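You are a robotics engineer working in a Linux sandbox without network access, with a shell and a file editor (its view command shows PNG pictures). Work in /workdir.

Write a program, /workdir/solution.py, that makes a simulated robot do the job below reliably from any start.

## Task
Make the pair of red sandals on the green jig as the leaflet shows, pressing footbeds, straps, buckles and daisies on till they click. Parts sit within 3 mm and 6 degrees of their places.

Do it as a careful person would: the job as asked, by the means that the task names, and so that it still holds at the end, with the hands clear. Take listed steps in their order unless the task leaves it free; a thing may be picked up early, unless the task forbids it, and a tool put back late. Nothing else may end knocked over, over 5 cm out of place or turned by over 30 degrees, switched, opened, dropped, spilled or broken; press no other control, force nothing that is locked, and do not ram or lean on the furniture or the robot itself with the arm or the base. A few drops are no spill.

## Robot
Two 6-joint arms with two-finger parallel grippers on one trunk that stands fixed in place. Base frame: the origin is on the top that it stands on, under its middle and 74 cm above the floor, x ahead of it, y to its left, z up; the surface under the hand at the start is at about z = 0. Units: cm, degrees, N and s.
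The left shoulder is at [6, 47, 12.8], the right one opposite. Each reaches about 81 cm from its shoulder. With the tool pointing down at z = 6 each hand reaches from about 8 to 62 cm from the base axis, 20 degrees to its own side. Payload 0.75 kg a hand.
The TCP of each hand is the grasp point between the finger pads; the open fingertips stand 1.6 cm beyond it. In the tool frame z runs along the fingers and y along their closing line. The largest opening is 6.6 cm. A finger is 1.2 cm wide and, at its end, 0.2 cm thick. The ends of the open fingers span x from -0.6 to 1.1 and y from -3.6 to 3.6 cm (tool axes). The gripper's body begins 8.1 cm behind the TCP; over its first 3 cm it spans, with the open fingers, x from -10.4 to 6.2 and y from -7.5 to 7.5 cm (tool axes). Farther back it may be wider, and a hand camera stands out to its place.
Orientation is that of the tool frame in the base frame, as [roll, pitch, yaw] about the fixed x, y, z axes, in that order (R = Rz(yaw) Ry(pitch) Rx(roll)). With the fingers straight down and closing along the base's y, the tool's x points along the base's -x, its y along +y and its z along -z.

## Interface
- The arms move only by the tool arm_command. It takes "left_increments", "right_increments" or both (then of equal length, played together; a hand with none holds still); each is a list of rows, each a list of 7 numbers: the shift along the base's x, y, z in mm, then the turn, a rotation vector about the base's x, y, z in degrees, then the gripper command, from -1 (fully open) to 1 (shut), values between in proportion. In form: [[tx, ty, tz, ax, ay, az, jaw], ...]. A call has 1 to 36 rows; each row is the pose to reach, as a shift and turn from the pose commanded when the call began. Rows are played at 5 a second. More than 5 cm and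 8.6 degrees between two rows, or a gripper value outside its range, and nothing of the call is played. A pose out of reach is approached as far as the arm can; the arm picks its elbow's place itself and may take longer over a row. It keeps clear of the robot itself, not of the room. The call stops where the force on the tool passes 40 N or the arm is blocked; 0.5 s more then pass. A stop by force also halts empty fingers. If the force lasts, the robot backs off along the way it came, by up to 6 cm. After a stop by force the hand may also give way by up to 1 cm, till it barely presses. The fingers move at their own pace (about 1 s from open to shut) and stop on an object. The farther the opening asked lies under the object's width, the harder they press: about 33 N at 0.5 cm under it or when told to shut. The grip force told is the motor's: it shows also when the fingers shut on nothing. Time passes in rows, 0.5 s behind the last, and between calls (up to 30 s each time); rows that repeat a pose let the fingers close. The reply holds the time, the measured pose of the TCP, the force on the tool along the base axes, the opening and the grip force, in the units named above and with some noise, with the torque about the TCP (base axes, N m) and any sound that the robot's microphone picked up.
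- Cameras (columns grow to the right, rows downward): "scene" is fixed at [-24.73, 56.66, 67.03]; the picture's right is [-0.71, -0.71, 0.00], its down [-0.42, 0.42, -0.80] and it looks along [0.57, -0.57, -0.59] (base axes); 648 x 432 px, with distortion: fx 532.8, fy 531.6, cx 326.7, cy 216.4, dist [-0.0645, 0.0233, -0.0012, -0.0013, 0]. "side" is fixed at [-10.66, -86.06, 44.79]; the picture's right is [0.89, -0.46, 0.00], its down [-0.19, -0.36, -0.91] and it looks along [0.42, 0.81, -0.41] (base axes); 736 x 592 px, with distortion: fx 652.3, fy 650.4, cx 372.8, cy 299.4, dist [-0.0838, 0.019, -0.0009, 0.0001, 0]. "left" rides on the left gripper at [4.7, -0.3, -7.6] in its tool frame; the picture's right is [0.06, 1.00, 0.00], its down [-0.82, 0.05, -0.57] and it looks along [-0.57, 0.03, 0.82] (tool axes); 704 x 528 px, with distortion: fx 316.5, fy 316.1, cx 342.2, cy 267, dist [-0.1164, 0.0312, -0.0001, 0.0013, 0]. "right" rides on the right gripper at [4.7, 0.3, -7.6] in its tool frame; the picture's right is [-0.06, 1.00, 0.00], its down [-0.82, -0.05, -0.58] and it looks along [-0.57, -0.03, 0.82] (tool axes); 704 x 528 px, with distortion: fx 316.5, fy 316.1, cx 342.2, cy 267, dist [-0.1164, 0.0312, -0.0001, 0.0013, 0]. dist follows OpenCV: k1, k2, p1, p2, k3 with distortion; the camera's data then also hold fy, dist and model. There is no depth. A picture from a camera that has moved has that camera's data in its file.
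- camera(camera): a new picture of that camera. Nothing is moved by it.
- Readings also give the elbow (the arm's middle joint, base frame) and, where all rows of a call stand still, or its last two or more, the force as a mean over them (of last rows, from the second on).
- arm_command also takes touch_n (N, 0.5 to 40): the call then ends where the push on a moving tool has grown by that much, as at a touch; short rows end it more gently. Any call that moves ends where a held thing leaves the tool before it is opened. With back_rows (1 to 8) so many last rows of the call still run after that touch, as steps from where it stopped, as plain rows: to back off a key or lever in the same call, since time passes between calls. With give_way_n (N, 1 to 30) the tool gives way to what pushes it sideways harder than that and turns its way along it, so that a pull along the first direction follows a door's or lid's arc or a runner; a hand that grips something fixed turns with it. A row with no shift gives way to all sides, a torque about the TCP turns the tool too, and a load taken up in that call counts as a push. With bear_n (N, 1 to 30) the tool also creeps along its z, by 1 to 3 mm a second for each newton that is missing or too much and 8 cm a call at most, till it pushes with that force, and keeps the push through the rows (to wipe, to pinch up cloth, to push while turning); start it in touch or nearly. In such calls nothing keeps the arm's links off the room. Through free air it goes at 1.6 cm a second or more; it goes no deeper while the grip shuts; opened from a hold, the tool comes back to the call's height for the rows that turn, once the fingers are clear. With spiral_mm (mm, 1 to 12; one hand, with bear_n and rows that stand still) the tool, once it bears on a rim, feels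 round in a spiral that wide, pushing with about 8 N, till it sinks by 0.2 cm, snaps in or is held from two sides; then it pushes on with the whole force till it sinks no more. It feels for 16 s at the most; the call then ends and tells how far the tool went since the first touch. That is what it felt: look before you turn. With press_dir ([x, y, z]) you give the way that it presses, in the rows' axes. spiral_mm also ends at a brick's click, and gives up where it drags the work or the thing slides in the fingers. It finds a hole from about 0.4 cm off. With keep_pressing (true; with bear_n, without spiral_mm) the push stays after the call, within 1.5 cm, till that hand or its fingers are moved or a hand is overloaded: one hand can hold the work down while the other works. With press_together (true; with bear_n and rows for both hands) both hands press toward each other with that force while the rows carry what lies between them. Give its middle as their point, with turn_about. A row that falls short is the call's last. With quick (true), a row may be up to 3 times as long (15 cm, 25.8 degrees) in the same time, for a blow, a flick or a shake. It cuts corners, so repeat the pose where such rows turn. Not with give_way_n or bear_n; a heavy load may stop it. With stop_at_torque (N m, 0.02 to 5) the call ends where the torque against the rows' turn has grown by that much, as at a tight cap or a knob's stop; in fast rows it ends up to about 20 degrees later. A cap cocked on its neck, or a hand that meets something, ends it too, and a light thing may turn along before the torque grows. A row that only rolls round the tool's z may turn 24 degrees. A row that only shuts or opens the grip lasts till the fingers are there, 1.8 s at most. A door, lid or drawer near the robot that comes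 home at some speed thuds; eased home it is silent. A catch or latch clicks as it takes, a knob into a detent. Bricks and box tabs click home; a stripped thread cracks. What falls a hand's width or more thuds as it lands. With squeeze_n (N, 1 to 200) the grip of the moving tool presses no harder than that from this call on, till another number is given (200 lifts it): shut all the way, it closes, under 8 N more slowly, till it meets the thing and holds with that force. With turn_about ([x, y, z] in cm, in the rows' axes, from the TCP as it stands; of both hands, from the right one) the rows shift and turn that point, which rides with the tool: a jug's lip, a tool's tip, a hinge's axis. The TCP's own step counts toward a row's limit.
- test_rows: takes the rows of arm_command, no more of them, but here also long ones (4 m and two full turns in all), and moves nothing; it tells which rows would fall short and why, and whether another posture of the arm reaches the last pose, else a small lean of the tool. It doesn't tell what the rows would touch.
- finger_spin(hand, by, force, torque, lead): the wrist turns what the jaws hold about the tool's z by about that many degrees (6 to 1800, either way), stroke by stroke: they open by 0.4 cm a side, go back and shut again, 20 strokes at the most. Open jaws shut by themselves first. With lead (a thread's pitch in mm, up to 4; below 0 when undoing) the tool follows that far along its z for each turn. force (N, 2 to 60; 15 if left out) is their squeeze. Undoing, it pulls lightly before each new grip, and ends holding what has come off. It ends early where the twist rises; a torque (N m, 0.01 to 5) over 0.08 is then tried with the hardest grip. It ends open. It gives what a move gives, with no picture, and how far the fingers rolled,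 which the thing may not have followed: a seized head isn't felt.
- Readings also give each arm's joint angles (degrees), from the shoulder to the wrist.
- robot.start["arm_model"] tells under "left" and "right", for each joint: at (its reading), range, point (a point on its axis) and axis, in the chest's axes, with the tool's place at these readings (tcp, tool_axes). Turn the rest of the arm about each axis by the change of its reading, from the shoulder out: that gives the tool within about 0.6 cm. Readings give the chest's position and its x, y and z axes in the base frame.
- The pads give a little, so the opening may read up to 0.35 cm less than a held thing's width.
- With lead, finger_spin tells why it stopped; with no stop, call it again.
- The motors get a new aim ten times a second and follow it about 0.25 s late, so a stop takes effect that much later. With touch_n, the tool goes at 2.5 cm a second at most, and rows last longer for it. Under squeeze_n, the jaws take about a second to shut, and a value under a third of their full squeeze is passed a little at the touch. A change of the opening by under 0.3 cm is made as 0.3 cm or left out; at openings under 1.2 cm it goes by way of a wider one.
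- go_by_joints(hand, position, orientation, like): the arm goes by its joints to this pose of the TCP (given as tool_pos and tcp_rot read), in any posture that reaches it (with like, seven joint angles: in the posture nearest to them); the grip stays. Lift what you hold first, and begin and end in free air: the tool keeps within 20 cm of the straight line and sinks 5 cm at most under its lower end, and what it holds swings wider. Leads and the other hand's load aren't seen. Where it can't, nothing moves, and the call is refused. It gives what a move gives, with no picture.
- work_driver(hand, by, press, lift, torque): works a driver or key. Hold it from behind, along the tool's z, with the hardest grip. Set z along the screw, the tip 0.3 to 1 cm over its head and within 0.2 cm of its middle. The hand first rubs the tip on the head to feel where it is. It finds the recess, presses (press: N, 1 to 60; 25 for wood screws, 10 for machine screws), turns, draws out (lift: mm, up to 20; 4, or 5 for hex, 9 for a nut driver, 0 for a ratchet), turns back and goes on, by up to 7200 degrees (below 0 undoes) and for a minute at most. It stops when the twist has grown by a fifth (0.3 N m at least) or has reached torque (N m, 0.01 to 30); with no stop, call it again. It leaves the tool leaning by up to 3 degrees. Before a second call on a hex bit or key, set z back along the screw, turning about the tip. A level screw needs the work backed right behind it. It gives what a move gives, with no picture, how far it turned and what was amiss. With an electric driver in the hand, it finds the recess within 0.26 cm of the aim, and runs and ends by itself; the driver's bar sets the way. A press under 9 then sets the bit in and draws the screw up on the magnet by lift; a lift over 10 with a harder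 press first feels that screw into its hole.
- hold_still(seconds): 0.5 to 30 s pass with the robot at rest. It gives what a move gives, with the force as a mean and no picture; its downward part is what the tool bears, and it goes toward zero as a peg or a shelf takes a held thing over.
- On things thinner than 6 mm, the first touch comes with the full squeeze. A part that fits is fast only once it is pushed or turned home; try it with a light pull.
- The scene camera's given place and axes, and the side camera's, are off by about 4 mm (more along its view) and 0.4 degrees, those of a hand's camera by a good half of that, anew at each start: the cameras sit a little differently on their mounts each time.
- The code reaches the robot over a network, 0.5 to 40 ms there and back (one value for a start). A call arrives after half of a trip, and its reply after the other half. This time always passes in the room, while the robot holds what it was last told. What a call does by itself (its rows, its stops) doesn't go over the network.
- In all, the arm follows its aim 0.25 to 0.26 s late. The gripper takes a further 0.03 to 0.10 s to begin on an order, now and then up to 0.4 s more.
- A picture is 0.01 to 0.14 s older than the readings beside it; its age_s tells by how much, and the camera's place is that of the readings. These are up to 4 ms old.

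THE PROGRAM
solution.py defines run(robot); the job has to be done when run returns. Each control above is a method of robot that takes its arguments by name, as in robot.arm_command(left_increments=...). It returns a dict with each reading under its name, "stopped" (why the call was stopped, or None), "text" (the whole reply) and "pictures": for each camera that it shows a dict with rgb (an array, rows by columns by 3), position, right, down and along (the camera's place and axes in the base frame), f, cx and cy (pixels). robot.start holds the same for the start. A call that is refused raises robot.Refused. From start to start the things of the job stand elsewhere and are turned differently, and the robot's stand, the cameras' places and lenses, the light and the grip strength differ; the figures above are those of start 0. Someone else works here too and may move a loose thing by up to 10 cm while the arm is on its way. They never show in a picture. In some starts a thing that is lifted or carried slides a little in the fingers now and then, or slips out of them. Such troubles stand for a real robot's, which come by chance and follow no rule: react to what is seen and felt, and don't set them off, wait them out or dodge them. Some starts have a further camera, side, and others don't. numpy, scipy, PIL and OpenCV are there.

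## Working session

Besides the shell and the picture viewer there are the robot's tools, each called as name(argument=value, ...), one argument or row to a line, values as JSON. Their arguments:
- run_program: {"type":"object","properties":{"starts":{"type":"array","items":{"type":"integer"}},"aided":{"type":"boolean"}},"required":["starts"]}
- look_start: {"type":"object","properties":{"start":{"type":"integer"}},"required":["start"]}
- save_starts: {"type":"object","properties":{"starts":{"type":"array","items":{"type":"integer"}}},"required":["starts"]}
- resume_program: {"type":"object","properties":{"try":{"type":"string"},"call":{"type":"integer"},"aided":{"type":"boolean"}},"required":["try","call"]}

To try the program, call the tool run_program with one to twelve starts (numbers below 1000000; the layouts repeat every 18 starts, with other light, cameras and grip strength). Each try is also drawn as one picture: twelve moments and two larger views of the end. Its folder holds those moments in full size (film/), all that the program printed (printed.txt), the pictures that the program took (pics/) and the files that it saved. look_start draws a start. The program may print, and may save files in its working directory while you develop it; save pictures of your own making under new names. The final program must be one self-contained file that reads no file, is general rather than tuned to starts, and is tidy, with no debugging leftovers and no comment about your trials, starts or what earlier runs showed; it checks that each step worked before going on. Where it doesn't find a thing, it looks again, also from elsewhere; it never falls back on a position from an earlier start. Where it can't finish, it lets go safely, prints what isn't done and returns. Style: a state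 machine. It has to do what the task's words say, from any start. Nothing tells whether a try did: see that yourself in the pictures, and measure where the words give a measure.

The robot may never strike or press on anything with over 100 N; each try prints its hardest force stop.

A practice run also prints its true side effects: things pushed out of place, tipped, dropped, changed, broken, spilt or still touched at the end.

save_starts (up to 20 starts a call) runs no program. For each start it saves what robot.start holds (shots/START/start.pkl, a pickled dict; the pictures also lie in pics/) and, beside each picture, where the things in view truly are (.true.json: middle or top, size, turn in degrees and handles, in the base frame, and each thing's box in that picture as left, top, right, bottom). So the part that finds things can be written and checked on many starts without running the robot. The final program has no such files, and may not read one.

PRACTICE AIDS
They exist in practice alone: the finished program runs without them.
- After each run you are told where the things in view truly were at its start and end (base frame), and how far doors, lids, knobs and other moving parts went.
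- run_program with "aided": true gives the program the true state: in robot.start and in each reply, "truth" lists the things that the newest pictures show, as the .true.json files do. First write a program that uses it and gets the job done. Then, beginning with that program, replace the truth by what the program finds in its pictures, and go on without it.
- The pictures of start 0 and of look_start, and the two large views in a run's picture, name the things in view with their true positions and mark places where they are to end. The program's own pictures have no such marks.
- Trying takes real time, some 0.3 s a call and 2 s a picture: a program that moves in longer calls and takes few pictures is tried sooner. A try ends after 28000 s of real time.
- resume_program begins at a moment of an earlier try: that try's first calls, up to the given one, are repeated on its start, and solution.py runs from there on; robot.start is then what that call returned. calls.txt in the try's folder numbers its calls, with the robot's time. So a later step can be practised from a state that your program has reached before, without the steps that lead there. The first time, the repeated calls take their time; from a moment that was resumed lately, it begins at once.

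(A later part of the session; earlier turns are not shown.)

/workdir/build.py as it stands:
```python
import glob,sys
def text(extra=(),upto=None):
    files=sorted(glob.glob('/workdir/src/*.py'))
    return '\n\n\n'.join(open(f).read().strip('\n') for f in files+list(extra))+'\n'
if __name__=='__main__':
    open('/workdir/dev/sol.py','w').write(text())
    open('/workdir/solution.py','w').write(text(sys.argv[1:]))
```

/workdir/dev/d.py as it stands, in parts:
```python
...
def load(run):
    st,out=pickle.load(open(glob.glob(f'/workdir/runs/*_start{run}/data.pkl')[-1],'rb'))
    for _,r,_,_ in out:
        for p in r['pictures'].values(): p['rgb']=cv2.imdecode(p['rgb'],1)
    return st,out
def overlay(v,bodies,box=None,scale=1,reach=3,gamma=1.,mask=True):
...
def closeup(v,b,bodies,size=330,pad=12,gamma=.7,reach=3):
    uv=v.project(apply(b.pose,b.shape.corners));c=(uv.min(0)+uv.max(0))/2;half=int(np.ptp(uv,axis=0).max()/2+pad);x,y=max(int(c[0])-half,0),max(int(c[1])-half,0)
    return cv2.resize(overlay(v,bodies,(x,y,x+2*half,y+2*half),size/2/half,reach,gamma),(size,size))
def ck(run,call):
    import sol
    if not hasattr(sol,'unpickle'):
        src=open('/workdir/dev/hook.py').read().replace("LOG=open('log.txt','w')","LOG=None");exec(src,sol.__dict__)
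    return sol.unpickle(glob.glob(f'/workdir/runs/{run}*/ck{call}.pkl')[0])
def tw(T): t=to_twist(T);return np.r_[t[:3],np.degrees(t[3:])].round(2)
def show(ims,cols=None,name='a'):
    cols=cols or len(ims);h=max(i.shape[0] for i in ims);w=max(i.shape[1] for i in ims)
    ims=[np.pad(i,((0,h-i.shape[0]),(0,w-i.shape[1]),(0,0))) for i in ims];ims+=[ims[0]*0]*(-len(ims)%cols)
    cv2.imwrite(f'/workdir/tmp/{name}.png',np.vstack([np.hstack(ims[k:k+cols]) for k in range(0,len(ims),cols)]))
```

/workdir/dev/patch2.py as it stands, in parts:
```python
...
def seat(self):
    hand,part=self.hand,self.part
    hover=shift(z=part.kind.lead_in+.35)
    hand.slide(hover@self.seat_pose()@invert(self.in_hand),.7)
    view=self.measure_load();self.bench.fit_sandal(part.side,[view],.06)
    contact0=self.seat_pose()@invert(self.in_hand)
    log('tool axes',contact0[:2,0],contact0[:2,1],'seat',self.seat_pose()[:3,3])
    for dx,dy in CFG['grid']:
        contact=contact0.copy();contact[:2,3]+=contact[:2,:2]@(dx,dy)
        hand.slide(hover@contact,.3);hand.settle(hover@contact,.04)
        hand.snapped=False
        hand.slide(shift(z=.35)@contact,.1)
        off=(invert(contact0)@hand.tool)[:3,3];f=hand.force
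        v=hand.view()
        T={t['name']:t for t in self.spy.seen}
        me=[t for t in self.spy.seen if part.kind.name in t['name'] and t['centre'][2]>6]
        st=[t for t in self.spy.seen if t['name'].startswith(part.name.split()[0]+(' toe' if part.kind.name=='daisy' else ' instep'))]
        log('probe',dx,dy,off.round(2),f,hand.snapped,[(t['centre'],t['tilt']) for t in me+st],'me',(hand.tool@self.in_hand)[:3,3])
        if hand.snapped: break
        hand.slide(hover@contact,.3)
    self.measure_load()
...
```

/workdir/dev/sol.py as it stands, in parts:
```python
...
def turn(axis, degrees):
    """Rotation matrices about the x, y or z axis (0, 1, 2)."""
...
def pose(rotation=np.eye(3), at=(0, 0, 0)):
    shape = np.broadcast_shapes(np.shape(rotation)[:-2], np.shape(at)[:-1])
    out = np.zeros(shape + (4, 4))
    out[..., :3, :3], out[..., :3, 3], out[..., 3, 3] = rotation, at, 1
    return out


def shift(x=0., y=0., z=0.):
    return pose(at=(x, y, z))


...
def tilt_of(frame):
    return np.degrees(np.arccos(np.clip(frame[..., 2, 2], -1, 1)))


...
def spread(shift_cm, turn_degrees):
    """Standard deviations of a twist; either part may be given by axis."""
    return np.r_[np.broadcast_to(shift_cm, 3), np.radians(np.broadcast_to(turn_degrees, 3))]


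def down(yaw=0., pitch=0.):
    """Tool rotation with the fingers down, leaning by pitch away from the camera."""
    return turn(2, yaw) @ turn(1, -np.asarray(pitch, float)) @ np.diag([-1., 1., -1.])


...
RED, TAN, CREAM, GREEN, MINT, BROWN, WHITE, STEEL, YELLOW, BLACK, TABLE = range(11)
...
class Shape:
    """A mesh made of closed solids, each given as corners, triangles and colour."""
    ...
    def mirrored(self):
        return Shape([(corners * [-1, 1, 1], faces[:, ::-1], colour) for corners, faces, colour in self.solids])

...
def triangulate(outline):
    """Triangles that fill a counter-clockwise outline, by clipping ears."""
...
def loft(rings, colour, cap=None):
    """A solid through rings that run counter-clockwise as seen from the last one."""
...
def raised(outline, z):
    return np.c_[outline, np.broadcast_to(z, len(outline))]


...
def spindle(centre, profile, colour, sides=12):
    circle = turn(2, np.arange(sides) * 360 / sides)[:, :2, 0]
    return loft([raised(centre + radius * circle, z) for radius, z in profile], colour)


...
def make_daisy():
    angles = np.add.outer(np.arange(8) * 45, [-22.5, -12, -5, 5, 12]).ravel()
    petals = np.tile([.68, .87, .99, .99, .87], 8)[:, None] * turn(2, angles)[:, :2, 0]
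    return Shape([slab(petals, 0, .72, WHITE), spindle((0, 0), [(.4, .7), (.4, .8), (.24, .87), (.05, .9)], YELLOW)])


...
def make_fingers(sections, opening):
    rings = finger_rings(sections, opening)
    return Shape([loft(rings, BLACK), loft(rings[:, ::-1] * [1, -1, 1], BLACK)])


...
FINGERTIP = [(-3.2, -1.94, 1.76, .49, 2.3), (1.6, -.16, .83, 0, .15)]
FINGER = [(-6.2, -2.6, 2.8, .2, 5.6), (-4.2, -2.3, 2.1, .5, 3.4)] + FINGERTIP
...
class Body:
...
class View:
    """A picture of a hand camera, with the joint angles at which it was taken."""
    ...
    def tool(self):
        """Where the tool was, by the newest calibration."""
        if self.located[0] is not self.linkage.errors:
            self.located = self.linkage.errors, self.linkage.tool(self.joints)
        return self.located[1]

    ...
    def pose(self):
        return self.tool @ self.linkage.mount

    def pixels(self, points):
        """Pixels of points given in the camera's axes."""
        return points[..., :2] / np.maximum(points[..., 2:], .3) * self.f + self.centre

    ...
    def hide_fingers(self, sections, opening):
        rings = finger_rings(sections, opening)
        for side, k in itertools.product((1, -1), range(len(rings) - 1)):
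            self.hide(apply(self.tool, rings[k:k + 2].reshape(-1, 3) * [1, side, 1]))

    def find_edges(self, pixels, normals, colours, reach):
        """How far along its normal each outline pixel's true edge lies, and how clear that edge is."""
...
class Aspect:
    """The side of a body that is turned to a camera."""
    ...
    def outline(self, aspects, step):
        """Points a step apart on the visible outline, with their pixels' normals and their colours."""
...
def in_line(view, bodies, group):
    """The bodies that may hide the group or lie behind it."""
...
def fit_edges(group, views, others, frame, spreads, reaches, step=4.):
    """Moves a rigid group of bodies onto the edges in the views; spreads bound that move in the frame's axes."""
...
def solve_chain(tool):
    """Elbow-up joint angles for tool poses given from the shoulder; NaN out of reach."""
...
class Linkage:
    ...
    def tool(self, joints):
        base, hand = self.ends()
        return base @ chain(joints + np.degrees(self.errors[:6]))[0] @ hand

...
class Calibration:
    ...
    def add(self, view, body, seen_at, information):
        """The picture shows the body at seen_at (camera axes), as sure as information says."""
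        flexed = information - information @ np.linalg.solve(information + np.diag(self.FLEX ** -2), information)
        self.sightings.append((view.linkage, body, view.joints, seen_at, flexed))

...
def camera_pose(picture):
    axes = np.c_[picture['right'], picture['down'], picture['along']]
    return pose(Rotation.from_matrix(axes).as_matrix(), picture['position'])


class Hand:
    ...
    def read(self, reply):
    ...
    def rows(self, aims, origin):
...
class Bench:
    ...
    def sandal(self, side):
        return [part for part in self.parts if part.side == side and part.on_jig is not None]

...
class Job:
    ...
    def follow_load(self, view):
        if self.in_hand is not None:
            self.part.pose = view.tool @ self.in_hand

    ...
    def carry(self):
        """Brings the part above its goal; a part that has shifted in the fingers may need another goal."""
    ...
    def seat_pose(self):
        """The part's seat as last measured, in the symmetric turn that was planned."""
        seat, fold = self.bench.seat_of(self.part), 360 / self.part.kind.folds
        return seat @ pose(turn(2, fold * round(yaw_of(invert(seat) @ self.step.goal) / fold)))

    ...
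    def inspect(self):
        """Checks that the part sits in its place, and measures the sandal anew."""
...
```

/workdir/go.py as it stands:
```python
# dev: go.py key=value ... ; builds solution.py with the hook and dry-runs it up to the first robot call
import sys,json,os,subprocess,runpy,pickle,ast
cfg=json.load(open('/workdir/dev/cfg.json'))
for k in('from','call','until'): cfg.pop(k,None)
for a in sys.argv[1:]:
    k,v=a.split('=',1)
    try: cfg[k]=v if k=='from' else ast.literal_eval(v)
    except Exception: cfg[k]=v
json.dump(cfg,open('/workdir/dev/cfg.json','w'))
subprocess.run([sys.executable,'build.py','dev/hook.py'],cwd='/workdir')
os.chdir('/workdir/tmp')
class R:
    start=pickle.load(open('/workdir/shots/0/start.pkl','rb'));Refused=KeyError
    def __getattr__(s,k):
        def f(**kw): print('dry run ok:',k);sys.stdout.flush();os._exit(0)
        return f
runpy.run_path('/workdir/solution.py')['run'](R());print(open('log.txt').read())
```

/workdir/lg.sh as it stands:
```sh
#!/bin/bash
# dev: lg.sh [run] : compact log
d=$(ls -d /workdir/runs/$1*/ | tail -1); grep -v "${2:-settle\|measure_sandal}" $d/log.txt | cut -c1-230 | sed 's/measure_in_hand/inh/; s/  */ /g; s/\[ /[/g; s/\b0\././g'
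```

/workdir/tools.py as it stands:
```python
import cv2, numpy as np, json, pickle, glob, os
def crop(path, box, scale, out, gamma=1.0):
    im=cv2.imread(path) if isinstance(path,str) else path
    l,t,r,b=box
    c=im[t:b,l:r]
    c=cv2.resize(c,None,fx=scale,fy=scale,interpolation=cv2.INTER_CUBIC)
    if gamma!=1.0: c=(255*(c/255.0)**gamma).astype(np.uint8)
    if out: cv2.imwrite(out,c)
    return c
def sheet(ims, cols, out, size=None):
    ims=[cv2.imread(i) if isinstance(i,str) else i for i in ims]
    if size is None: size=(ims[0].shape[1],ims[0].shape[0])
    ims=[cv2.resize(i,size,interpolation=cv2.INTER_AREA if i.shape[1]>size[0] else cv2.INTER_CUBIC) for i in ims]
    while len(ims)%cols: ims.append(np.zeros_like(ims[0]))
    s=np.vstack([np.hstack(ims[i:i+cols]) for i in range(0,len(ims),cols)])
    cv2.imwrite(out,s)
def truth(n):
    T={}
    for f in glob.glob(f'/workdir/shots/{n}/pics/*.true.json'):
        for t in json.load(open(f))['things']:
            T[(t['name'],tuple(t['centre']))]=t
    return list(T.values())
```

View /workdir/tmp/a.png

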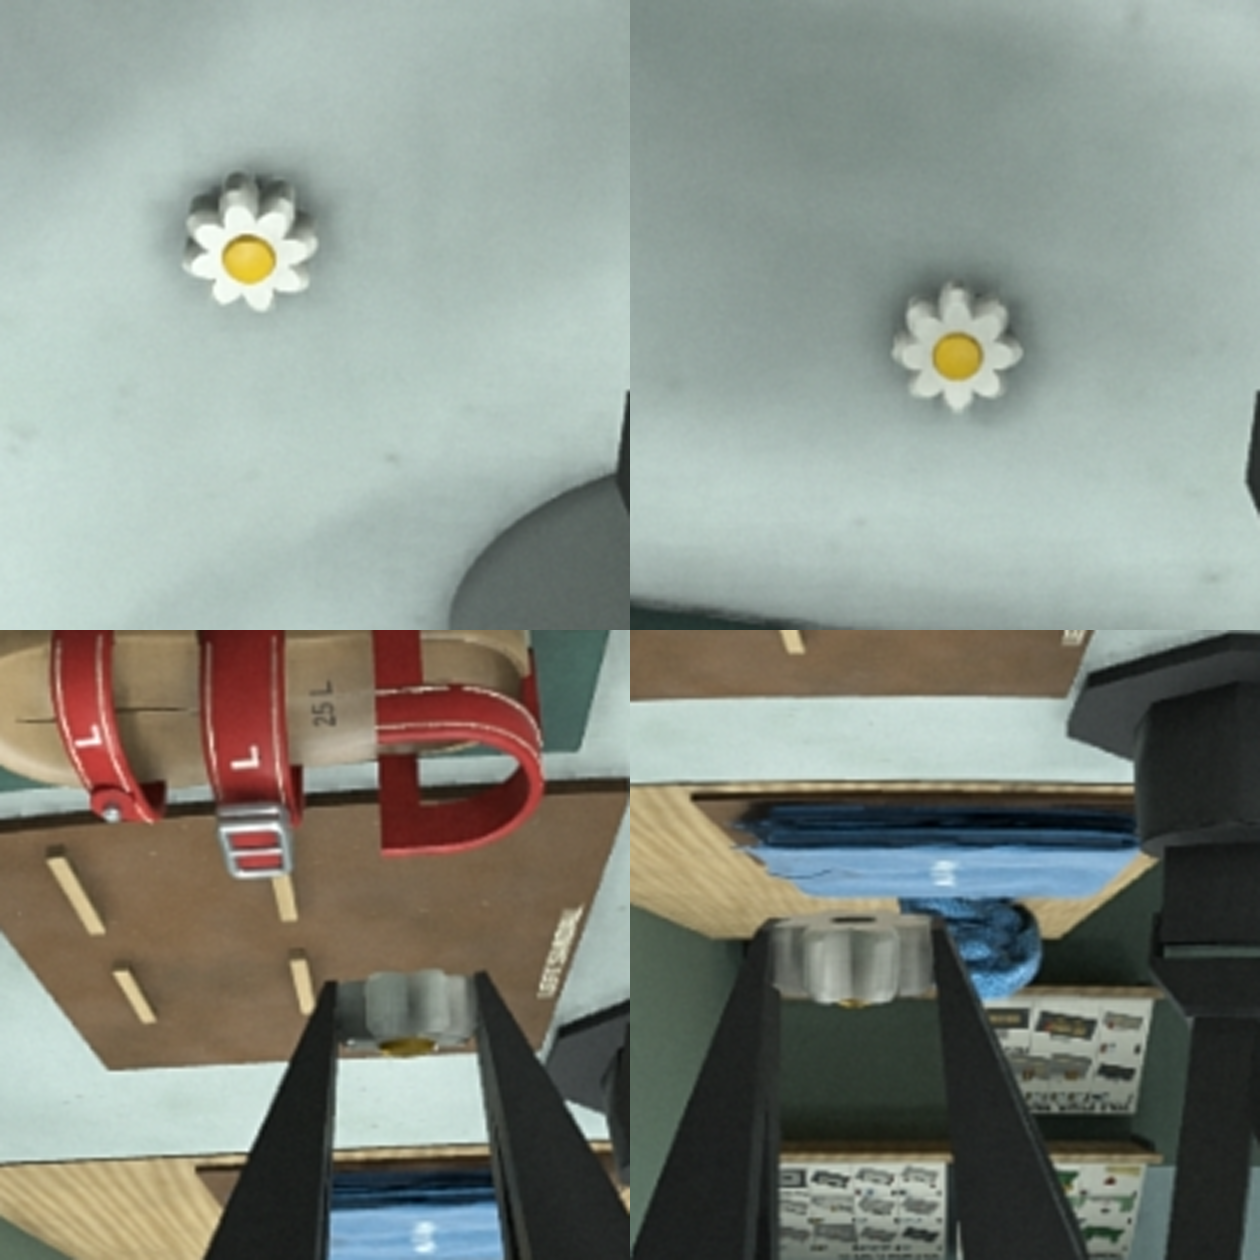

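```bash
cd /workdir && cat > dev/tab.py <<'E'
import re,sys,glob
for d in sorted(glob.glob(f'/workdir/runs/{sys.argv[1]}*/')):
    print(d.split('/')[-2]);part=None;rows={}
    for l in open(d+'log.txt'):
        m=re.match(r'\[\d+\] examine (.*)',l)
        if m: part=m[1]
        m=re.match(r'\s+measure_load (\S+) \[(.*)\]',l)
        if m: t=[float(x) for x in m[2].split()];rows.setdefault(part,[]).append(f'{t[0]:.2f},{t[2]:.2f}')
        m=re.match(r'\s+push \[(.*?)\] (\d+:\S+)?',l)
        if m and m[2]: rows.setdefault(part,[]).append('P'+m[2].split('/')[1]+('S' if 'SNAP' in l else ''))
    for p in sorted(rows,key=lambda p:p[0]): print('  ',p[:12].ljust(12),' '.join(rows[p][:9]).replace('0.','.'))
E
python dev/tab.py 019 | grep -v outs
```

```text
019_start184
   left footbed -.02,.02 -.05,.02 -.04,.00 P.22S
   left heel st .08,-.05 -.01,.03 -.00,.03 P.09S
   left instep  -.05,-.14 -.06,-.10 .05,-.07 .03,-.04 .05,-.06 P.15S
   left toe str -.15,-.07 -.13,-.09 .03,.01 .07,-.02 .06,-.04 P.08S
   right footbe .08,.03 .09,.03 .05,-.02 P.17S
   right heel s .16,-.04 .17,-.04 .17,-.04 P.10S
   right instep .13,-.05 .14,-.07 .25,-.08 .25,-.08 .10,-.07 .10,-.08 .12,-.11 P.16S
019_start185
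   left footbed .11,.00 .09,.01 .07,-.02 P.18S
   left heel st -.01,.03 -.03,.03 -.02,.04 P.08S
   left instep  .00,.08 .00,.07 .02,.47 P.05S
   left toe str .10,.11 .11,.10 .08,-.12 .12,-.03 -.01,.00 -.02,-.01 P.10S
   left buckle  -.06,.09 .09,-.13 .10,-.18 P.45 -.06,-.25 -.04,-.32 -.04,-.32 P.51 -.04,-.32
   left daisy   -.04,-.04 .04,-.18 .06,-.25 P.60 -.58,-.50 .07,-.19 .11,-.26 .10,-.23 P.63
   right footbe .01,.08 -.07,.09 -.01,.05 P.15S
   right heel s .03,.00 .02,.01 .03,.01 P.09S
   right instep -.01,.05 -.01,.05 .09,-.10 .08,-.10 .07,-.09 P.09S
   right toe st -.06,-.06 -.06,-.05 -.10,-.15 -.09,-.15 -.09,-.14 P.05S
   right buckle -.28,-.08 -.05,.03 -.04,.02 P-.03S
019_start188
   left footbed .07,.02 .07,.01 .07,-.06 P.19S
   left heel st .19,-.06 .18,-.06 .17,-.05 P.11S
   left instep  .12,-.11 .13,.44 .13,.45 P.11S
   left toe str -.06,.05 -.04,.05 -.04,.05 -.02,.01 -.01,-.02 P.04S
   left buckle  .01,-.02 -.02,-.01 -.03,.04 P-.04S
   left daisy   -.02,-.08 .36,-.43 -.06,-.00 -.09,.01 P.50S
   right footbe .11,.10 .12,.11 .09,.05 P.17S
   right heel s .15,.09 .06,.18 .04,.18 P.09S
   right instep .10,-.03 .11,-.06 .03,-.03 .03,-.02 .05,-.04 P.18S
   right toe st -.03,-.01 .04,-.07 .06,-.08 .06,-.09 .08,-.11 P.06S
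   right buckle -.04,-.13 .02,-.04 .04,-.06 P.10S
019_start190
   left footbed .09,.04 .10,.04 .06,.01 P.64S
   left heel st .11,.02 .11,.02 .11,.02 P.08S
   left instep  .42,.38 .44,.35 .13,-.10 .14,-.10 .15,-.12 P.10S
   left toe str .14,.41 .17,.39 .04,.02 .07,.01 .05,.02 P.02S
   left buckle  .09,.34 .16,.23 .19,.18 P.18S
   left daisy   .10,.23 .11,.19 .13,.15 P.56 -.46,.06 .01,.21 .03,.15 .03,.14 P.57
   right footbe .00,-.05 -.04,-.06 .02,-.09 P.17S
   right heel s .09,-.13 .10,-.13 .09,-.13 P.09S
   right instep .05,-.14 .07,-.15 .06,-.14 P.10S
   right toe st -.00,.01 .03,-.01 -.11,-.11 -.09,-.11 -.10,-.10 P.06S
   right buckle .00,-.09 .04,-.11 .05,-.12 P.05S
```

```bash
cd /workdir && cat > dev/fitm.py <<'E'
from d import *
import re,json,sol
def groups(kind,runs):
    out=[]
    for d in sorted(glob.glob(f'/workdir/runs/{runs}*/')):
        L=open(d+'log.txt').read().split('\n')
        marks=[(int(m[1]),m[2]) for m in (re.match(r'\[(\d+)\] examine (.*)',l) for l in L) if m]
        cks=sorted(int(m[1]) for m in (re.match(r'ck(\d+)\.pkl',os.path.basename(f)) for f in glob.glob(d+'ck*.pkl')) if m)
        count={}
        for c in cks:
            names=[n for k,n in marks if k<c]
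            if not names or kind not in names[-1]: continue
            j=ck(d.split('/')[-2],c);st=j.state.__name__
            key=(names[-1],st);count[key]=count.get(key,0)+1
            if count[key]>1: continue
            part=[p for p in j.bench.parts if p.name==names[-1]][0]
            others=[b for b in j.bench.bodies if b is not part]
            if st=='plan' and j.part is part: out.append(dict(how='lies',views=j.views,pose=part.pose,others=others,side=part.side,name=d[-13:-1]+f' {c}'))
            elif st in('seat','set_down'): v=j.recent[-1];out.append(dict(how='held',views=[v],pose=v.tool@j.in_hand,others=others,side=part.side,name=d[-13:-1]+f' {c}'))
            elif st=='examine' and part.on_jig is not None: out.append(dict(how='seated',views=j.recent[-2:],pose=part.pose,others=others,side=part.side,name=d[-13:-1]+f' {c}'))
    return out
def residuals(shape,g,keep=False):
    sh=shape if g['side']>0 else shape.mirrored()
    b=Body(sh,g['pose']);sp=spread(.5,4) if g['how']=='held' else spread((.3,.3,.1),(1,1,6)) if g.get('flat') else spread(.3,5)
    f=fit_edges([b],g['views'],g['others'],shift(*b.middle),sp,(3,2),2.5);b.pose=f.carry@b.pose
    if keep: g['pose']=b.pose
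    R=[]
    for v in g['views']:
        a=Aspect(v,b);P,n,c=a.outline([a]+[Aspect(v,o) for o in in_line(v,g['others'],[b])],1.5)
        if len(P): o,w=v.find_edges(v.pixels(P),n,c,3);R.append(np.c_[o,w>.12,c])
    return np.vstack(R)
def cost(shape,G):
    t=0
    for g in G:
        R=residuals(shape,g);t+=np.mean(np.where(R[:,1]>0,np.minimum(R[:,0]**2,2.25),2.25))
    return t/len(G)
def descend(make,p,G,steps=(.04,.02),fixed=()):
    best=cost(make(**p),G);print('start',round(best,3))
    for st in steps:
        for k in p:
            if k in fixed: continue
            for sg in(1,-1):
                moved=False
                while True:
                    q=dict(p);q[k]=round(p[k]+sg*st,3)
                    try: c=cost(make(**q),G)
                    except Exception as e: break
                    if c<best-1e-3: best,p,moved=c,q,True
                    else: break
                if moved: break
        for g in G: residuals(make(**p),g,True)
        best=cost(make(**p),G);print(round(best,3),p,flush=True)
    return p
E
cat > dev/fd.py <<'E'
from fitm import *
G=groups('daisy','019')+groups('daisy','021')
G=[g for g in G if not g['name'].startswith('019_start188 97')]
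for g in G:
    g['flat']=tilt_of(g['pose'])<4
j=ck('021_start185','fail910');R=j.hands[1]
def make(r0=.7,r1=.85,r2=.96,r3=1.,t0=.55,t1=.62,t2=.8,t3=.88,zb=.15,zs=.6,zt=.75,dr=.43,dz=.78,dr2=.26,dz2=.87):
    angles=np.add.outer(np.arange(8)*45,[-22.5,-15,-7.5,0,7.5,15]).ravel();c=turn(2,angles)[:,:2,0]
    wide=np.tile([r0,r1,r2,r3,r2,r1],8)[:,None]*c;top=np.tile([t0,t1,t2,t3,t2,t1],8)[:,None]*c
    return Shape([loft([raised(top,0),raised(wide,zb),raised(wide,zs),raised(top,zt)],WHITE,triangulate(top)),spindle((0,0),[(dr,.6),(dr,dz),(dr2,dz2),(.03,.9)],YELLOW,16)])
for n in(958,961):
    f=f'/workdir/runs/021_start185/pics/{n}_right';pic=json.load(open(f+'.json'));pic['rgb']=cv2.imread(f+'.png')[:,:,::-1].copy()
    v=View(pic,R.linkage,solve_chain(invert(R.shoulder)@camera_pose(pic)@invert(R.given_mount)),R.gains)
    L=j.hands[0];P=pose(down(-90,15),(26,0,20))@j.in_hand;b=Body(make(),P)
    fit=fit_edges([b],[v],[],shift(*b.middle),spread(.8,4),(25,18,12,8,5,3),2.);print(fit.share)
    G.append(dict(how='held',views=[v],pose=fit.carry@P,others=[Body(make_fingers(FINGERTIP,1.85),fit.carry@P@invert(j.in_hand))],side=1,name=str(n)))
for g in G: R_=residuals(make(),g,True);print(g['name'],g['how'],g['pose'][:3,3],round(float(tilt_of(g['pose']))),len(R_),np.mean(R_[:,1]*(abs(R_[:,0])<1.5)).round(2))
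import inspect
p={k:v.default for k,v in inspect.signature(make).parameters.items()}
print('old',cost(make_daisy(),G))
p=descend(make,p,G,(.04,.02,.015))
ims=[]
for g in G:
    b=Body(make(**p),g['pose']);ims.append(closeup(g['views'][-1],b,[b],size=320,pad=8));print(g['name'],g['how'],g['pose'][:3,3],round(float(tilt_of(g['pose']))))
show(ims,5)
E
time python dev/fd.py
```

```text
0.3119433852203191
0.633536161867217
019_start185 739 lies [34.2  44.86  0.91] 0 272 0.78
019_start185 755 held [34.76 10.74 12.05] 5 149 0.66
019_start188 910 lies [ 34.54 -37.32   0.93] 0 208 0.9
019_start188 932 held [38.91  5.48 11.46] 6 145 0.74
019_start188 953 seated [39.09  5.35  7.4 ] 0 311 0.63
019_start188 1021 lies [ 23.16 -28.99  -0.01] 68 43 0.84
019_start190 720 lies [43.98 43.54  0.91] 0 273 0.81
019_start190 741 held [34.81 10.74 11.79] 3 159 0.75
019_start190 859 held [13.86 -0.05  4.28] 1 170 0.54
021_start185 817 lies [14.16 -0.22  0.  ] 0 264 0.69
021_start185 868 held [34.66 10.68 11.9 ] 4 151 0.76
958 held [25.82  0.14 18.78] 9 89 0.26
961 held [25.76 -0.33 18.34] 11 116 0.78
old 0.7375430456596898
start 0.96
0.684 {'r0': 0.78, 'r1': 0.85, 'r2': 1.0, 'r3': 1.04, 't0': 0.63, 't1': 0.66, 't2': 0.8, 't3': 0.88, 'zb': 0.15, 'zs': 0.72, 'zt': 0.79, 'dr': 0.43, 'dz': 0.82, 'dr2': 0.26, 'dz2': 0.87}
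0.613 {'r0': 0.8, 'r1': 0.89, 'r2': 1.02, 'r3': 1.06, 't0': 0.63, 't1': 0.66, 't2': 0.8, 't3': 0.88, 'zb': 0.15, 'zs': 0.72, 'zt': 0.79, 'dr': 0.43, 'dz': 0.82, 'dr2': 0.26, 'dz2': 0.87}
0.625 {'r0': 0.8, 'r1': 0.905, 'r2': 1.02, 'r3': 1.06, 't0': 0.63, 't1': 0.66, 't2': 0.8, 't3': 0.88, 'zb': 0.15, 'zs': 0.72, 'zt': 0.805, 'dr': 0.43, 'dz': 0.82, 'dr2': 0.26, 'dz2': 0.87}
019_start185 739 lies [34.21 44.89  0.75] 0
019_start185 755 held [34.5  10.64 11.53] 5
019_start188 910 lies [ 34.54 -37.33   0.74] 1
019_start188 932 held [38.86  5.49 11.19] 7
019_start188 953 seated [39.08  5.35  7.2 ] 0
019_start188 1021 lies [ 23.16 -29.01  -0.1 ] 69
019_start190 720 lies [43.98 43.56  0.75] 0
019_start190 741 held [34.61 10.64 11.4 ] 4
019_start190 859 held [13.87 -0.17  3.99] 5
021_start185 817 lies [14.17 -0.23 -0.18] 1
021_start185 868 held [34.88 10.79 11.44] 3
958 held [25.81  0.68 18.48] 12
961 held [25.74 -0.03 18.28] 9
real	0m27.763s
user	0m37.651s
sys	0m0.758s
```

View /workdir/tmp/a.png

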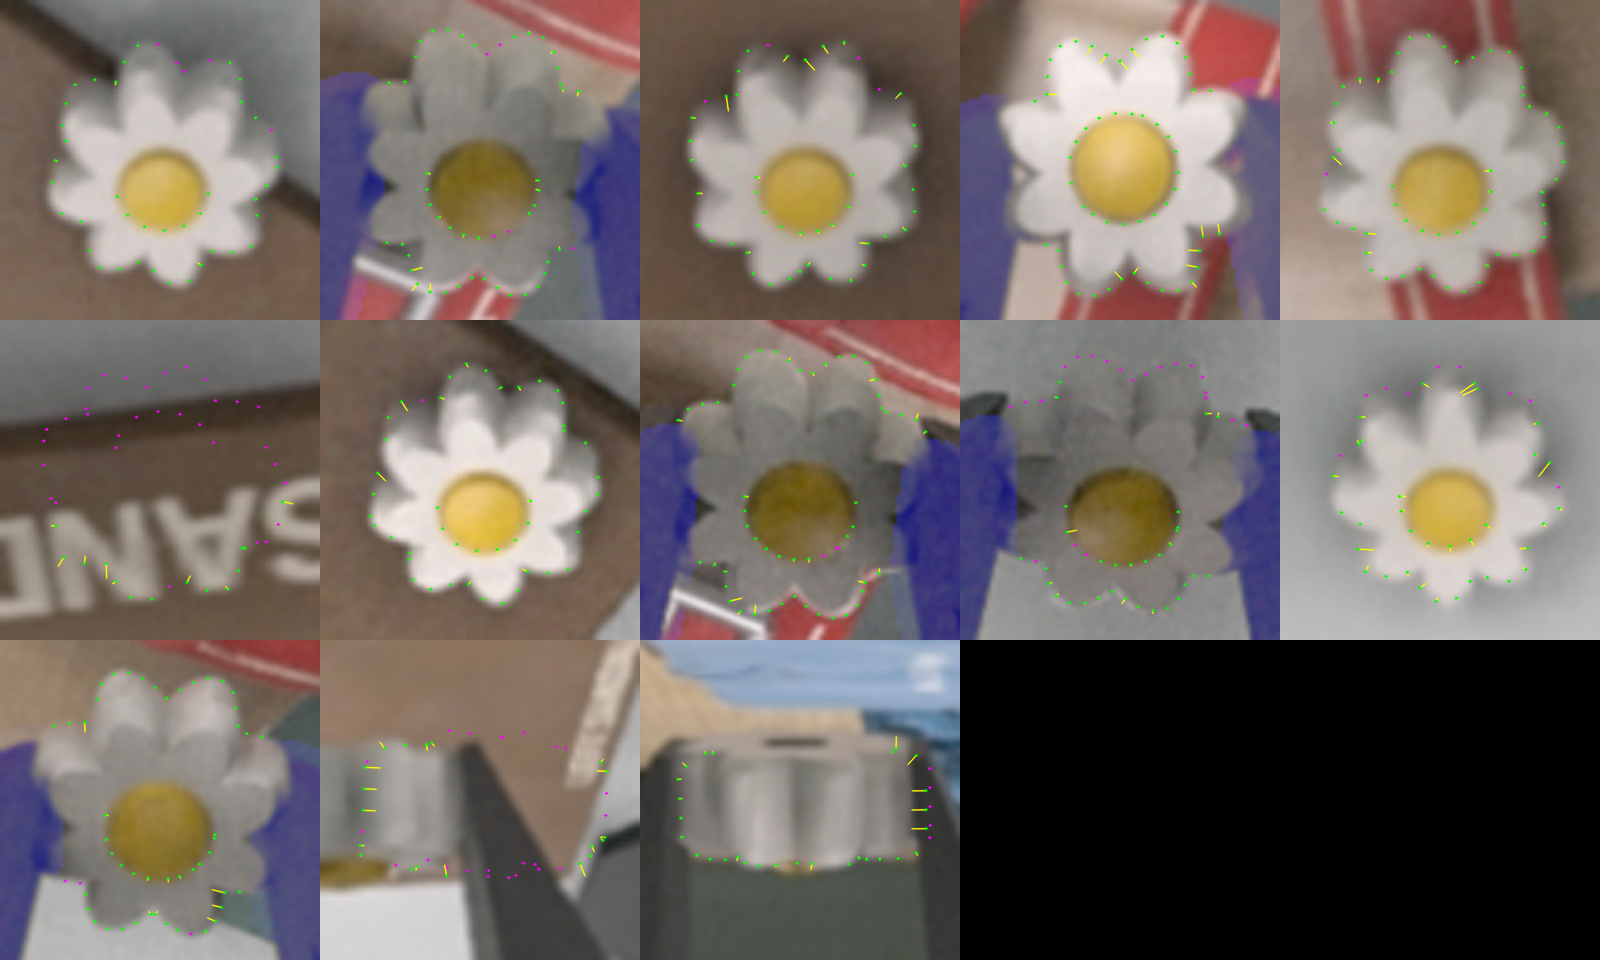

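```bash
cd /workdir && ./lg.sh 019_start190 | grep "examine left" | tr '\n' ' '; cat > dev/q4.py <<'E'
from d import *
import re
ims=[]
for run in('019_start190','019_start185'):
  n=0
  for c in sorted(int(m[1]) for m in (re.match(r'ck(\d+)\.pkl',os.path.basename(f)) for f in glob.glob(f'/workdir/runs/{run}/ck*.pkl')) if m):
    if c>790 or c<280: continue
    j=ck(run,c)
    if j.state.__name__!='carry' or j.hand.name!='left': continue
    v=copy.copy(j.recent[-1]);v.free=v.free*0+1
    f=Body(make_fingers(FINGERTIP,j.hand.opening),v.tool);b=Body(j.part.shape,v.tool@j.in_hand)
    fit=fit_edges([f],[v],[b],v.tool@shift(z=1.6),spread(.3,.01),(8,5,3,2),3.)
    print(run,c,j.part.name,j.hand.opening,tw(j.in_hand@j.step.grasp.tool),'fingers',tw(invert(v.tool)@fit.carry@v.tool)[:3],round(fit.share,2))
    if j.part.kind.name in('buckle','daisy','toe strap') and n<4: n+=1;ims.append(overlay(v,[f,b],(292,250,452,370),2.5,3,.7,False))
show(ims,4)
E
python dev/q4.py
```

```text
[78] examine left outsole [165] examine left footbed [264] examine left heel strap [353] examine left instep strap [390] examine left instep strap [476] examine left toe strap [512] examine left toe strap [625] examine left buckle [712] examine left daisy [763] examine left daisy [813] examine left daisy [868] examine left daisy !! [868] examine left daisy: Blocked no free way [869] examine left daisy !! [869] examine left daisy: Blocked no free way [870] examine left daisy [881] examine left daisy [890] examine left daisy [899] examine left daisy [908] examine left daisy 019_start190 284 left heel strap 5.06 [ 0.11  0.01  0.02 -0.45 -0.93 -0.67] fingers [ 0.02  0.   -0.04] 0.51
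019_start190 377 left instep strap 5.31 [ 0.42  0.    0.38 -0.47 -1.12  1.03] fingers [0.02 0.   0.01] 0.5
019_start190 407 left instep strap 5.33 [ 0.13  0.04 -0.1   0.59 -1.54  0.31] fingers [ 0.01  0.   -0.01] 0.47
019_start190 499 left toe strap 6.25 [ 0.14 -0.04  0.41 -1.56  3.34  1.25] fingers [ 0.01  0.   -0.02] 0.51
019_start190 533 left toe strap 1.28 [ 0.04 -0.01  0.02 -0.35  0.2  -0.29] fingers [ 0.11 -0.   -0.07] 0.49
019_start190 650 left buckle 2.31 [ 0.09 -0.01  0.34 -0.97 -1.85 -0.06] fingers [ 0.08  0.   -0.04] 0.58
019_start190 737 left daisy 1.8 [ 0.1   0.02  0.23 -0.13  2.99 -0.7 ] fingers [ 0.09  0.   -0.03] 0.5
019_start190 757 left daisy 1.78 [-0.46 -0.    0.06  0.63 32.43  0.47] fingers [ 0.11 -0.   -0.08] 0.52
019_start190 787 left daisy 1.83 [ 0.01 -0.01  0.21 -0.75  2.54  1.94] fingers [ 0.08  0.   -0.01] 0.51
019_start185 361 left instep strap 5.32 [ 0.    0.01  0.08  1.14  0.59 -0.12] fingers [ 0. -0.  0.] 0.62
019_start185 474 left toe strap 6.26 [ 0.1   0.04  0.11  0.55  2.72 -0.14] fingers [-0.  0.  0.] 0.67
019_start185 504 left toe strap 1.43 [ 0.08  0.02 -0.12 -1.55  1.17  0.8 ] fingers [-0.02 -0.    0.04] 0.68
019_start185 508 left toe strap 1.41 [ 0.12 -0.05 -0.03 -6.54  0.78  2.41] fingers [-0.02 -0.    0.05] 0.62
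019_start185 632 left buckle 1.82 [-0.06  0.02  0.09 -0.88 -1.22 -0.56] fingers [-0.   -0.    0.01] 0.67
019_start185 653 left buckle 1.82 [-0.06 -0.02 -0.25 -0.85  4.56 -0.08] fingers [-0.03 -0.    0.09] 0.65
019_start185 669 left buckle 1.82 [-0.04 -0.02 -0.32 -0.56  5.09  0.14] fingers [-0.01 -0.    0.03] 0.66
019_start185 751 left daisy 1.84 [-0.04  0.01 -0.04  0.44  3.46 -0.53] fingers [-0.01 -0.    0.03] 0.67
019_start185 773 left daisy 1.8 [-0.58  0.09 -0.5  -0.6  31.23 -9.11] fingers [-0.01 -0.    0.03] 0.66
```

View /workdir/tmp/a.png

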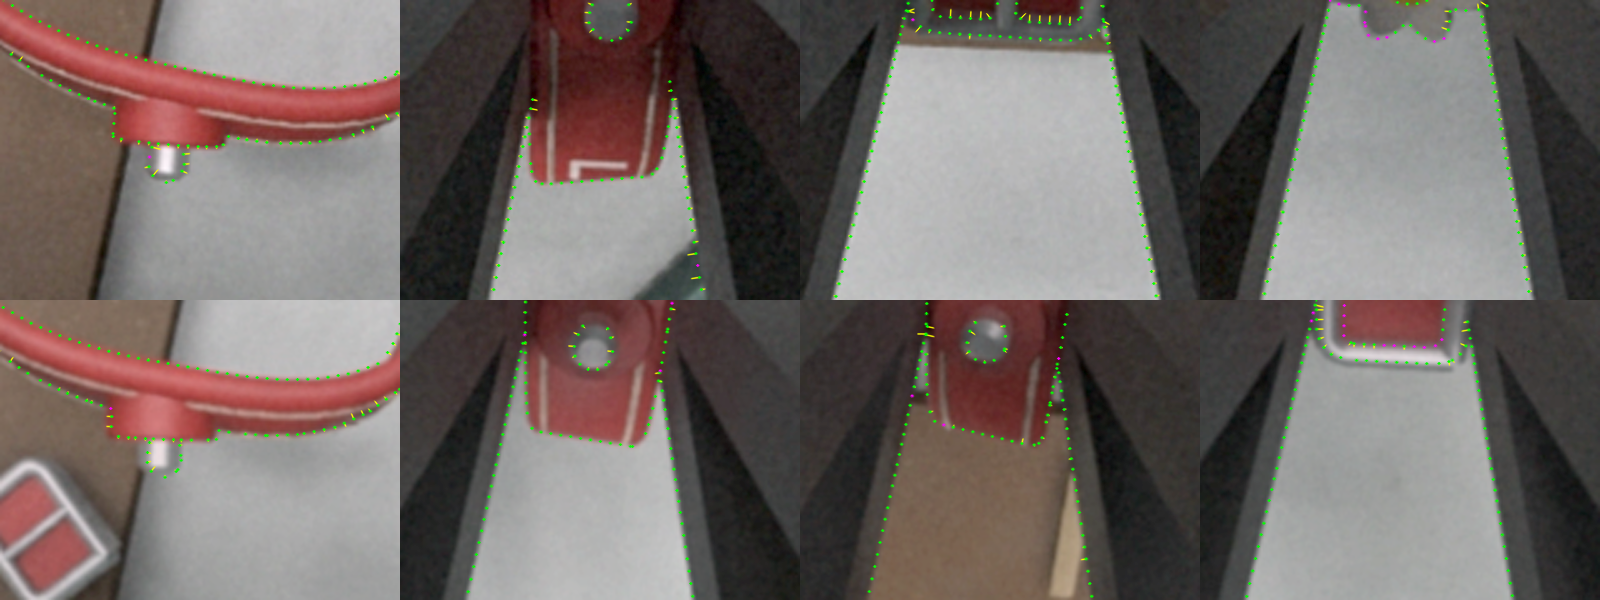

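```bash
cd /workdir && cat > dev/fd.py <<'E'
from fitm import *
import inspect
G=groups('daisy','019')+groups('daisy','021')
G=[g for g in G if not g['name'].startswith('019_start188 1021') and g['name'][-3:]!='859']
for g in G: g['flat']=tilt_of(g['pose'])<4 and g['how']!='held';g['first']=g['pose']
def make(r0=.76,r1=.87,r2=.98,r3=1.02,ins=.13,zb=.13,zs=.66,zt=.76,dr=.43,dz=.04):
    angles=np.add.outer(np.arange(8)*45,[-22.5,-15,-7.5,0,7.5,15]).ravel();c=turn(2,angles)[:,:2,0]
    r=np.tile([r0,r1,r2,r3,r2,r1],8)[:,None]
    return Shape([loft([raised((r-i)*c,z) for i,z in((ins,0),(0,zb),(0,zs),(ins,zt))],WHITE,triangulate(r*c)),spindle((0,0),[(dr,zt-.01),(dr-.02,zt+dz),(.25,.87),(.03,.9)],YELLOW,16)])
p={k:v.default for k,v in inspect.signature(make).parameters.items()}
def rep(p):
  for g in G:
    for _ in range(3): R=residuals(make(**p),g,True)
    print(g['name'],g['how'],g['pose'][:3,3],(g['pose']-g['first'])[:3,3],round(float(tilt_of(g['pose']))),np.mean(R[:,1]*(abs(R[:,0])<1.5)).round(2),[R[(R[:,2]==c)&(R[:,1]>0),0].mean().round(2) for c in(WHITE,YELLOW)])
rep(p)
p=descend(make,p,G,(.03,.015),('r3',))
rep(p)
E
time python dev/fd.py | sed 's/np.float64//g'
```

```text
019_start185 739 lies [34.19 44.87  0.86] [-0.   -0.01 -0.01] 1 0.9 [(0.14), (-0.3)]
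019_start185 755 held [34.73 10.72 11.89] [0.09 0.04 0.1 ] 2 0.77 [(0.14), (-0.53)]
019_start188 910 lies [ 34.53 -37.32   0.85] [-0.01 -0.   -0.  ] 1 0.92 [(-0.15), (-0.23)]
019_start188 932 held [38.96  5.48 11.42] [-0.02  0.05 -0.45] 6 0.79 [(-0.16), (-0.22)]
019_start188 953 seated [39.08  5.36  7.31] [ 0.    0.02 -0.  ] 0 0.86 [(0.71), (-0.41)]
019_start190 720 lies [43.97 43.54  0.85] [-0.   -0.01 -0.01] 1 0.97 [(0.26), (-0.18)]
019_start190 741 held [34.75 10.73 11.62] [-0.01  0.03 -0.08] 4 0.88 [(0.28), (-0.26)]
021_start185 817 lies [14.18 -0.23 -0.06] [ 0.01  0.   -0.01] 1 0.74 [(-0.54), (-0.26)]
021_start185 868 held [34.69 10.7  11.77] [-0.03 -0.03 -0.01] 4 0.89 [(0.14), (-0.4)]
start 0.593
0.462 {'r0': 0.79, 'r1': 0.87, 'r2': 1.01, 'r3': 1.02, 'ins': 0.13, 'zb': 0.1, 'zs': 0.66, 'zt': 0.76, 'dr': 0.4, 'dz': 0.1}
0.448 {'r0': 0.79, 'r1': 0.885, 'r2': 1.01, 'r3': 1.02, 'ins': 0.13, 'zb': 0.115, 'zs': 0.66, 'zt': 0.76, 'dr': 0.4, 'dz': 0.1}
019_start185 739 lies [34.2  44.88  0.83] [ 0.   -0.   -0.04] 1 0.92 [(-0.06), (0.14)]
019_start185 755 held [34.65 10.69 11.83] [0.01 0.01 0.04] 3 0.85 [(-0.25), (-0.07)]
019_start188 910 lies [ 34.53 -37.32   0.82] [-0.01  0.   -0.03] 1 0.9 [(-0.26), (0.2)]
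019_start188 932 held [38.94  5.48 11.66] [-0.04  0.04 -0.21] 7 0.88 [(-0.67), (0.34)]
019_start188 953 seated [39.08  5.35  7.28] [ 0.    0.02 -0.03] 1 0.96 [(0.36), (0.12)]
019_start190 720 lies [43.98 43.55  0.82] [ 0.01  0.   -0.04] 0 0.97 [(-0.06), (0.25)]
019_start190 741 held [34.71 10.68 11.64] [-0.05 -0.01 -0.06] 3 0.88 [(-0.08), (-0.03)]
021_start185 817 lies [14.18 -0.23 -0.09] [ 0.01  0.   -0.03] 1 0.71 [(-0.55), (0.2)]
021_start185 868 held [34.77 10.75 11.7 ] [ 0.05  0.02 -0.08] 2 0.92 [(-0.32), (0.1)]
real	0m16.417s
user	0m19.117s
sys	0m0.405s
```

```bash
cd /workdir && sed -i 's/shift(z=.35)@contact/shift(z=.38)@contact/' dev/patch2.py && python go.py from=019_start185 call=755 patch=/workdir/dev/patch2.py "grid=[(.2,0),(.27,0),(.34,0),(.41,0),(.48,0),(.55,0),(.62,0),(.7,0),(.38,.1),(.38,.2),(.38,.3),(.38,-.1),(.38,-.2),(.38,-.3)]"
```

```text
dry run ok: arm_command
```

resume_program(
  try="019_start185",
  call=755,
  aided=true,
)

```text
start 185: the program ran to its end; ended at 1303 s after 123 calls; force stops 0; side effects: sd daisy l is still touched; picture: runs/022_start185/film.png
truly, at the start (base frame, cm): sandal jig middle [30.4, 5.0, 1.3], turned -90.0 degrees; left child outsole middle [35.2, 24.0, 2.3], turned -90.0 degrees; right child outsole middle [35.2, -14.0, 2.3], turned -90.0 degrees; left child footbed middle [36.3, 36.2, 2.4], turned -112.0 degrees; heel strap middle [21.1, 22.8, 3.1], turned 141.0 degrees; left instep strap middle [21.5, 32.5, 3.4], turned -90.0 degrees; buckle middle [28.6, 43.6, 1.2], turned -130.0 degrees; left toe strap middle [24.4, 46.3, 1.4], turned 100.0 degrees; daisy button middle [33.6, 44.8, 1.3], turned -136.0 degrees; right child footbed middle [35.2, -23.7, 2.4], turned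 -90.0 degrees; heel strap middle [21.2, -14.0, 3.1], turned -90.0 degrees; right instep strap middle [21.0, -25.4, 1.9], turned 15.0 degrees; buckle middle [41.2, -33.6, 1.2], turned -140.0 degrees; right toe strap middle [7.3, -25.6, 0.8], turned 58.0 degrees; daisy button middle [29.7, -31.0, 1.3], turned -118.0 degrees; right sandal board middle [31.0, -22.5, 0.8], turned -90.0 degrees
truly, at the end (base frame, cm): sandal jig middle [30.5, 5.0, 1.3], turned -90.0 degrees; left child outsole middle [30.6, 10.5, 2.6], turned -89.0 degrees; right child outsole middle [30.8, -0.6, 2.6], turned -89.0 degrees; left child footbed middle [30.6, 10.5, 3.7], turned -89.0 degrees; heel strap middle [24.5, 10.5, 5.7], turned -89.0 degrees; left instep strap middle [30.1, 10.6, 6.1], turned -89.0 degrees; buckle middle [30.1, 10.9, 8.7], turned 90.0 degrees; left toe strap middle [34.2, 10.5, 5.6], turned -89.0 degrees; daisy button middle [34.1, 11.0, 8.4], turned 1.0 degrees; right child footbed middle [30.8, -0.6, 3.7], turned -89.0 degrees; heel strap middle [24.7, -0.7, 5.7], turned -89.0 degrees; right instep strap middle [30.3, -0.7, 6.1], turned -89.0 degrees; buckle middle [30.3, -1.0, 8.7], turned -89.0 degrees; right toe strap middle [34.4, -0.5, 5.5], turned -89.0 degrees; daisy button middle [29.7, -31.0, 1.3], turned -118.0 degrees; sandal leaflet middle [56.7, 7.7, 13.3], turned -91.0 degrees
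Not done: left daisy, right daisy
```

```bash
cd /workdir; ./lg.sh 022
```

```text
 measure_load .84/1 [.06 .01 -.26 -.2 3.02 -1.66] o1.84
tool axes [.93 .35] [.35 -.94] seat [34.74 10.72 7.3 ]
probe .2 0 [.15 -.07 -.68] [4.7 -3.5 7.9] False [([34.1, 10.6, 8.1], 3), ([34.3, 10.4, 5.5], 0)] me [34.89 10.85 7.97]
probe .27 0 [.33 -.1 -.45] [-1.6 1.9 -1.8] False [([34.3, 10.7, 7.9], 3), ([34.3, 10.4, 5.6], 0)] me [35.04 10.94 7.74]
probe .34 0 [.33 -.03 -.65] [.3 .9 2.8] False [([34.3, 10.7, 8.1], 3), ([34.3, 10.5, 5.5], 0)] me [35.08 10.87 7.94]
probe .41 0 [.42 .05 -.66] [.7 -1. 3.2] False [([34.4, 10.6, 8.1], 3), ([34.3, 10.4, 5.5], 0)] me [35.19 10.83 7.95]
probe .48 0 [.45 .03 -.66] [-5. 5. -.7] False [([34.4, 10.7, 8.1], 3), ([34.3, 10.4, 5.5], 0)] me [35.2 10.86 7.94]
probe .55 0 [.52 -.07 -.66] [-3.4 5.2 . ] False [([34.5, 10.8, 8.1], 3), ([34.3, 10.4, 5.5], 0)] me [35.23 10.99 7.93]
probe .62 0 [.54 -.02 -.67] [1.3 -.3 2.7] False [([34.5, 10.7, 8.1], 3), ([34.3, 10.4, 5.5], 0)] me [35.27 10.94 7.95]
probe .7 0 [.63 -. -.66] [1.4 -.8 2.9] False [([34.6, 10.8, 8.1], 4), ([34.3, 10.4, 5.5], 0)] me [35.35 10.96 7.93]
probe .38 .1 [.37 .05 -.56] [2.7 -3.2 2.3] False [([34.4, 10.6, 8.0], 4), ([34.3, 10.3, 5.6], 0)] me [35.13 10.82 7.84]
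probe .38 .2 [.32 .07 -.62] [3.9 -3.6 5.1] False [([34.3, 10.6, 8.1], 4), ([34.3, 10.3, 5.5], 0)] me [35.09 10.78 7.91]
probe .38 .3 [.3 .2 -.69] [-8.2 8.4 -2.2] False [([34.4, 10.5, 8.1], 3), ([34.3, 10.4, 5.5], 0)] me [35.12 10.66 7.97]
probe .38 -.1 [.38 -.09 -.43] [-.6 2.3 -.6] False [([34.3, 10.7, 7.9], 3), ([34.3, 10.4, 5.5], 0)] me [35.09 10.94 7.72]
probe .38 -.2 [.33 -.26 -.47] [-1.7 1.3 -2.4] False [([34.2, 10.9, 7.9], 3), ([34.2, 10.5, 5.6], 0)] me [34.98 11.09 7.76]
probe .38 -.3 [.4 -.36 -.66] [-3.3 3.9 .5] False [([34.2, 11.0, 8.1], 3), ([34.2, 10.5, 5.5], 0)] me [35.02 11.21 7.94]
 measure_load .86/1 [.08 . -.29 -.51 2.58 -2.32] o1.84
end 878 1302.8 cpu 2 MB 131 missing ['left daisy', 'right daisy']
```

```bash
cd /workdir && ls runs/022_start185/pics | head -8 | tr '\n' ' '; cat >> dev/d.py <<'E'
import json
def picview(f,hand):
    pic=json.load(open(f+'.json'));pic['rgb']=cv2.imread(f+'.png')[:,:,::-1].copy()
    v=View(pic,hand.linkage,solve_chain(invert(hand.shoulder)@camera_pose(pic)@invert(hand.given_mount)),hand.gains)
    v.hide_fingers(FINGER,hand.opening);return v
E
cat > dev/q5.py <<'E'
from d import *
j=ck('019_start185',755);h=j.hand
fs=sorted(glob.glob('/workdir/runs/022_start185/pics/*left.png'))
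v=picview(fs[0][:-4],h);j.follow_load(v)
print(fs[0],v.tool[:3,3])
for v in(j.recent[-1],v):
  j.follow_load(v);S=j.bench.sandal(1);F=j.seat_pose()
  for nm,sp in(('planar',spread((.06,.06,.002),(.01,.01,.5))),('xyz',spread(.3,(.01,.01,.5))),('6',spread(.3,2))):
    f=fit_edges(S,[v],j.bench.bodies,F,sp,(8,5,3,2));print(nm,tw(invert(F)@f.carry@F),(f.carry@F-F)[:3,3],f.share,f.count)
  f=fit_edges(S[-2:-1] if S[-1].kind.name=='buckle' else S[-1:],[v],j.bench.bodies,F,spread((.3,.3,.002),.1),(8,5,3,2));print('toe only',(f.carry@F-F)[:3,3],f.share,f.count)
  f=fit_edges([j.bench.jig],[v],j.bench.bodies,F,spread(.3,2),(8,5,3,2));print('jig',tw(invert(F)@f.carry@F),f.share,f.count)
show([overlay(v,j.bench.bodies,None,2,3,.7)])
E
python dev/q5.py
```

```text
811_left.json 811_left.png 813_left.json 813_left.png 821_left.json 821_left.png 830_left.json 830_left.png /workdir/runs/022_start185/pics/811_left.png [34.35 10.59 13.46]
planar [ 0.   -0.   -0.   -0.   -0.   -0.01] [-0. -0. -0.] 0.8594744167698043 221
xyz [ 0.01 -0.01 -0.05 -0.   -0.    0.03] [-0.01 -0.01 -0.05] 0.8666926893408687 224
6 [-0.01 -0.01 -0.04 -0.03 -0.37  0.09] [-0.01  0.01 -0.04] 0.8636357734645853 235
toe only [ 0. -0.  0.] 0.8642714463947743 76
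jig [-0.04 -0.01 -0.04 -0.06 -0.1   0.03] 0.793821220219839 160
planar [-0.01  0.01 -0.   -0.   -0.   -0.02] [ 0.01  0.01 -0.  ] 0.8767306905714429 221
xyz [-0.   -0.   -0.04  0.   -0.    0.03] [-0.    0.   -0.04] 0.8627778549065109 222
6 [-0.02  0.   -0.04  0.   -0.33  0.11] [ 0.    0.02 -0.04] 0.8625885881953117 232
toe only [ 0.01  0.   -0.  ] 0.8710059047821843 76
jig [-0.05  0.   -0.04 -0.06 -0.11  0.03] 0.7868314784014593 161
```

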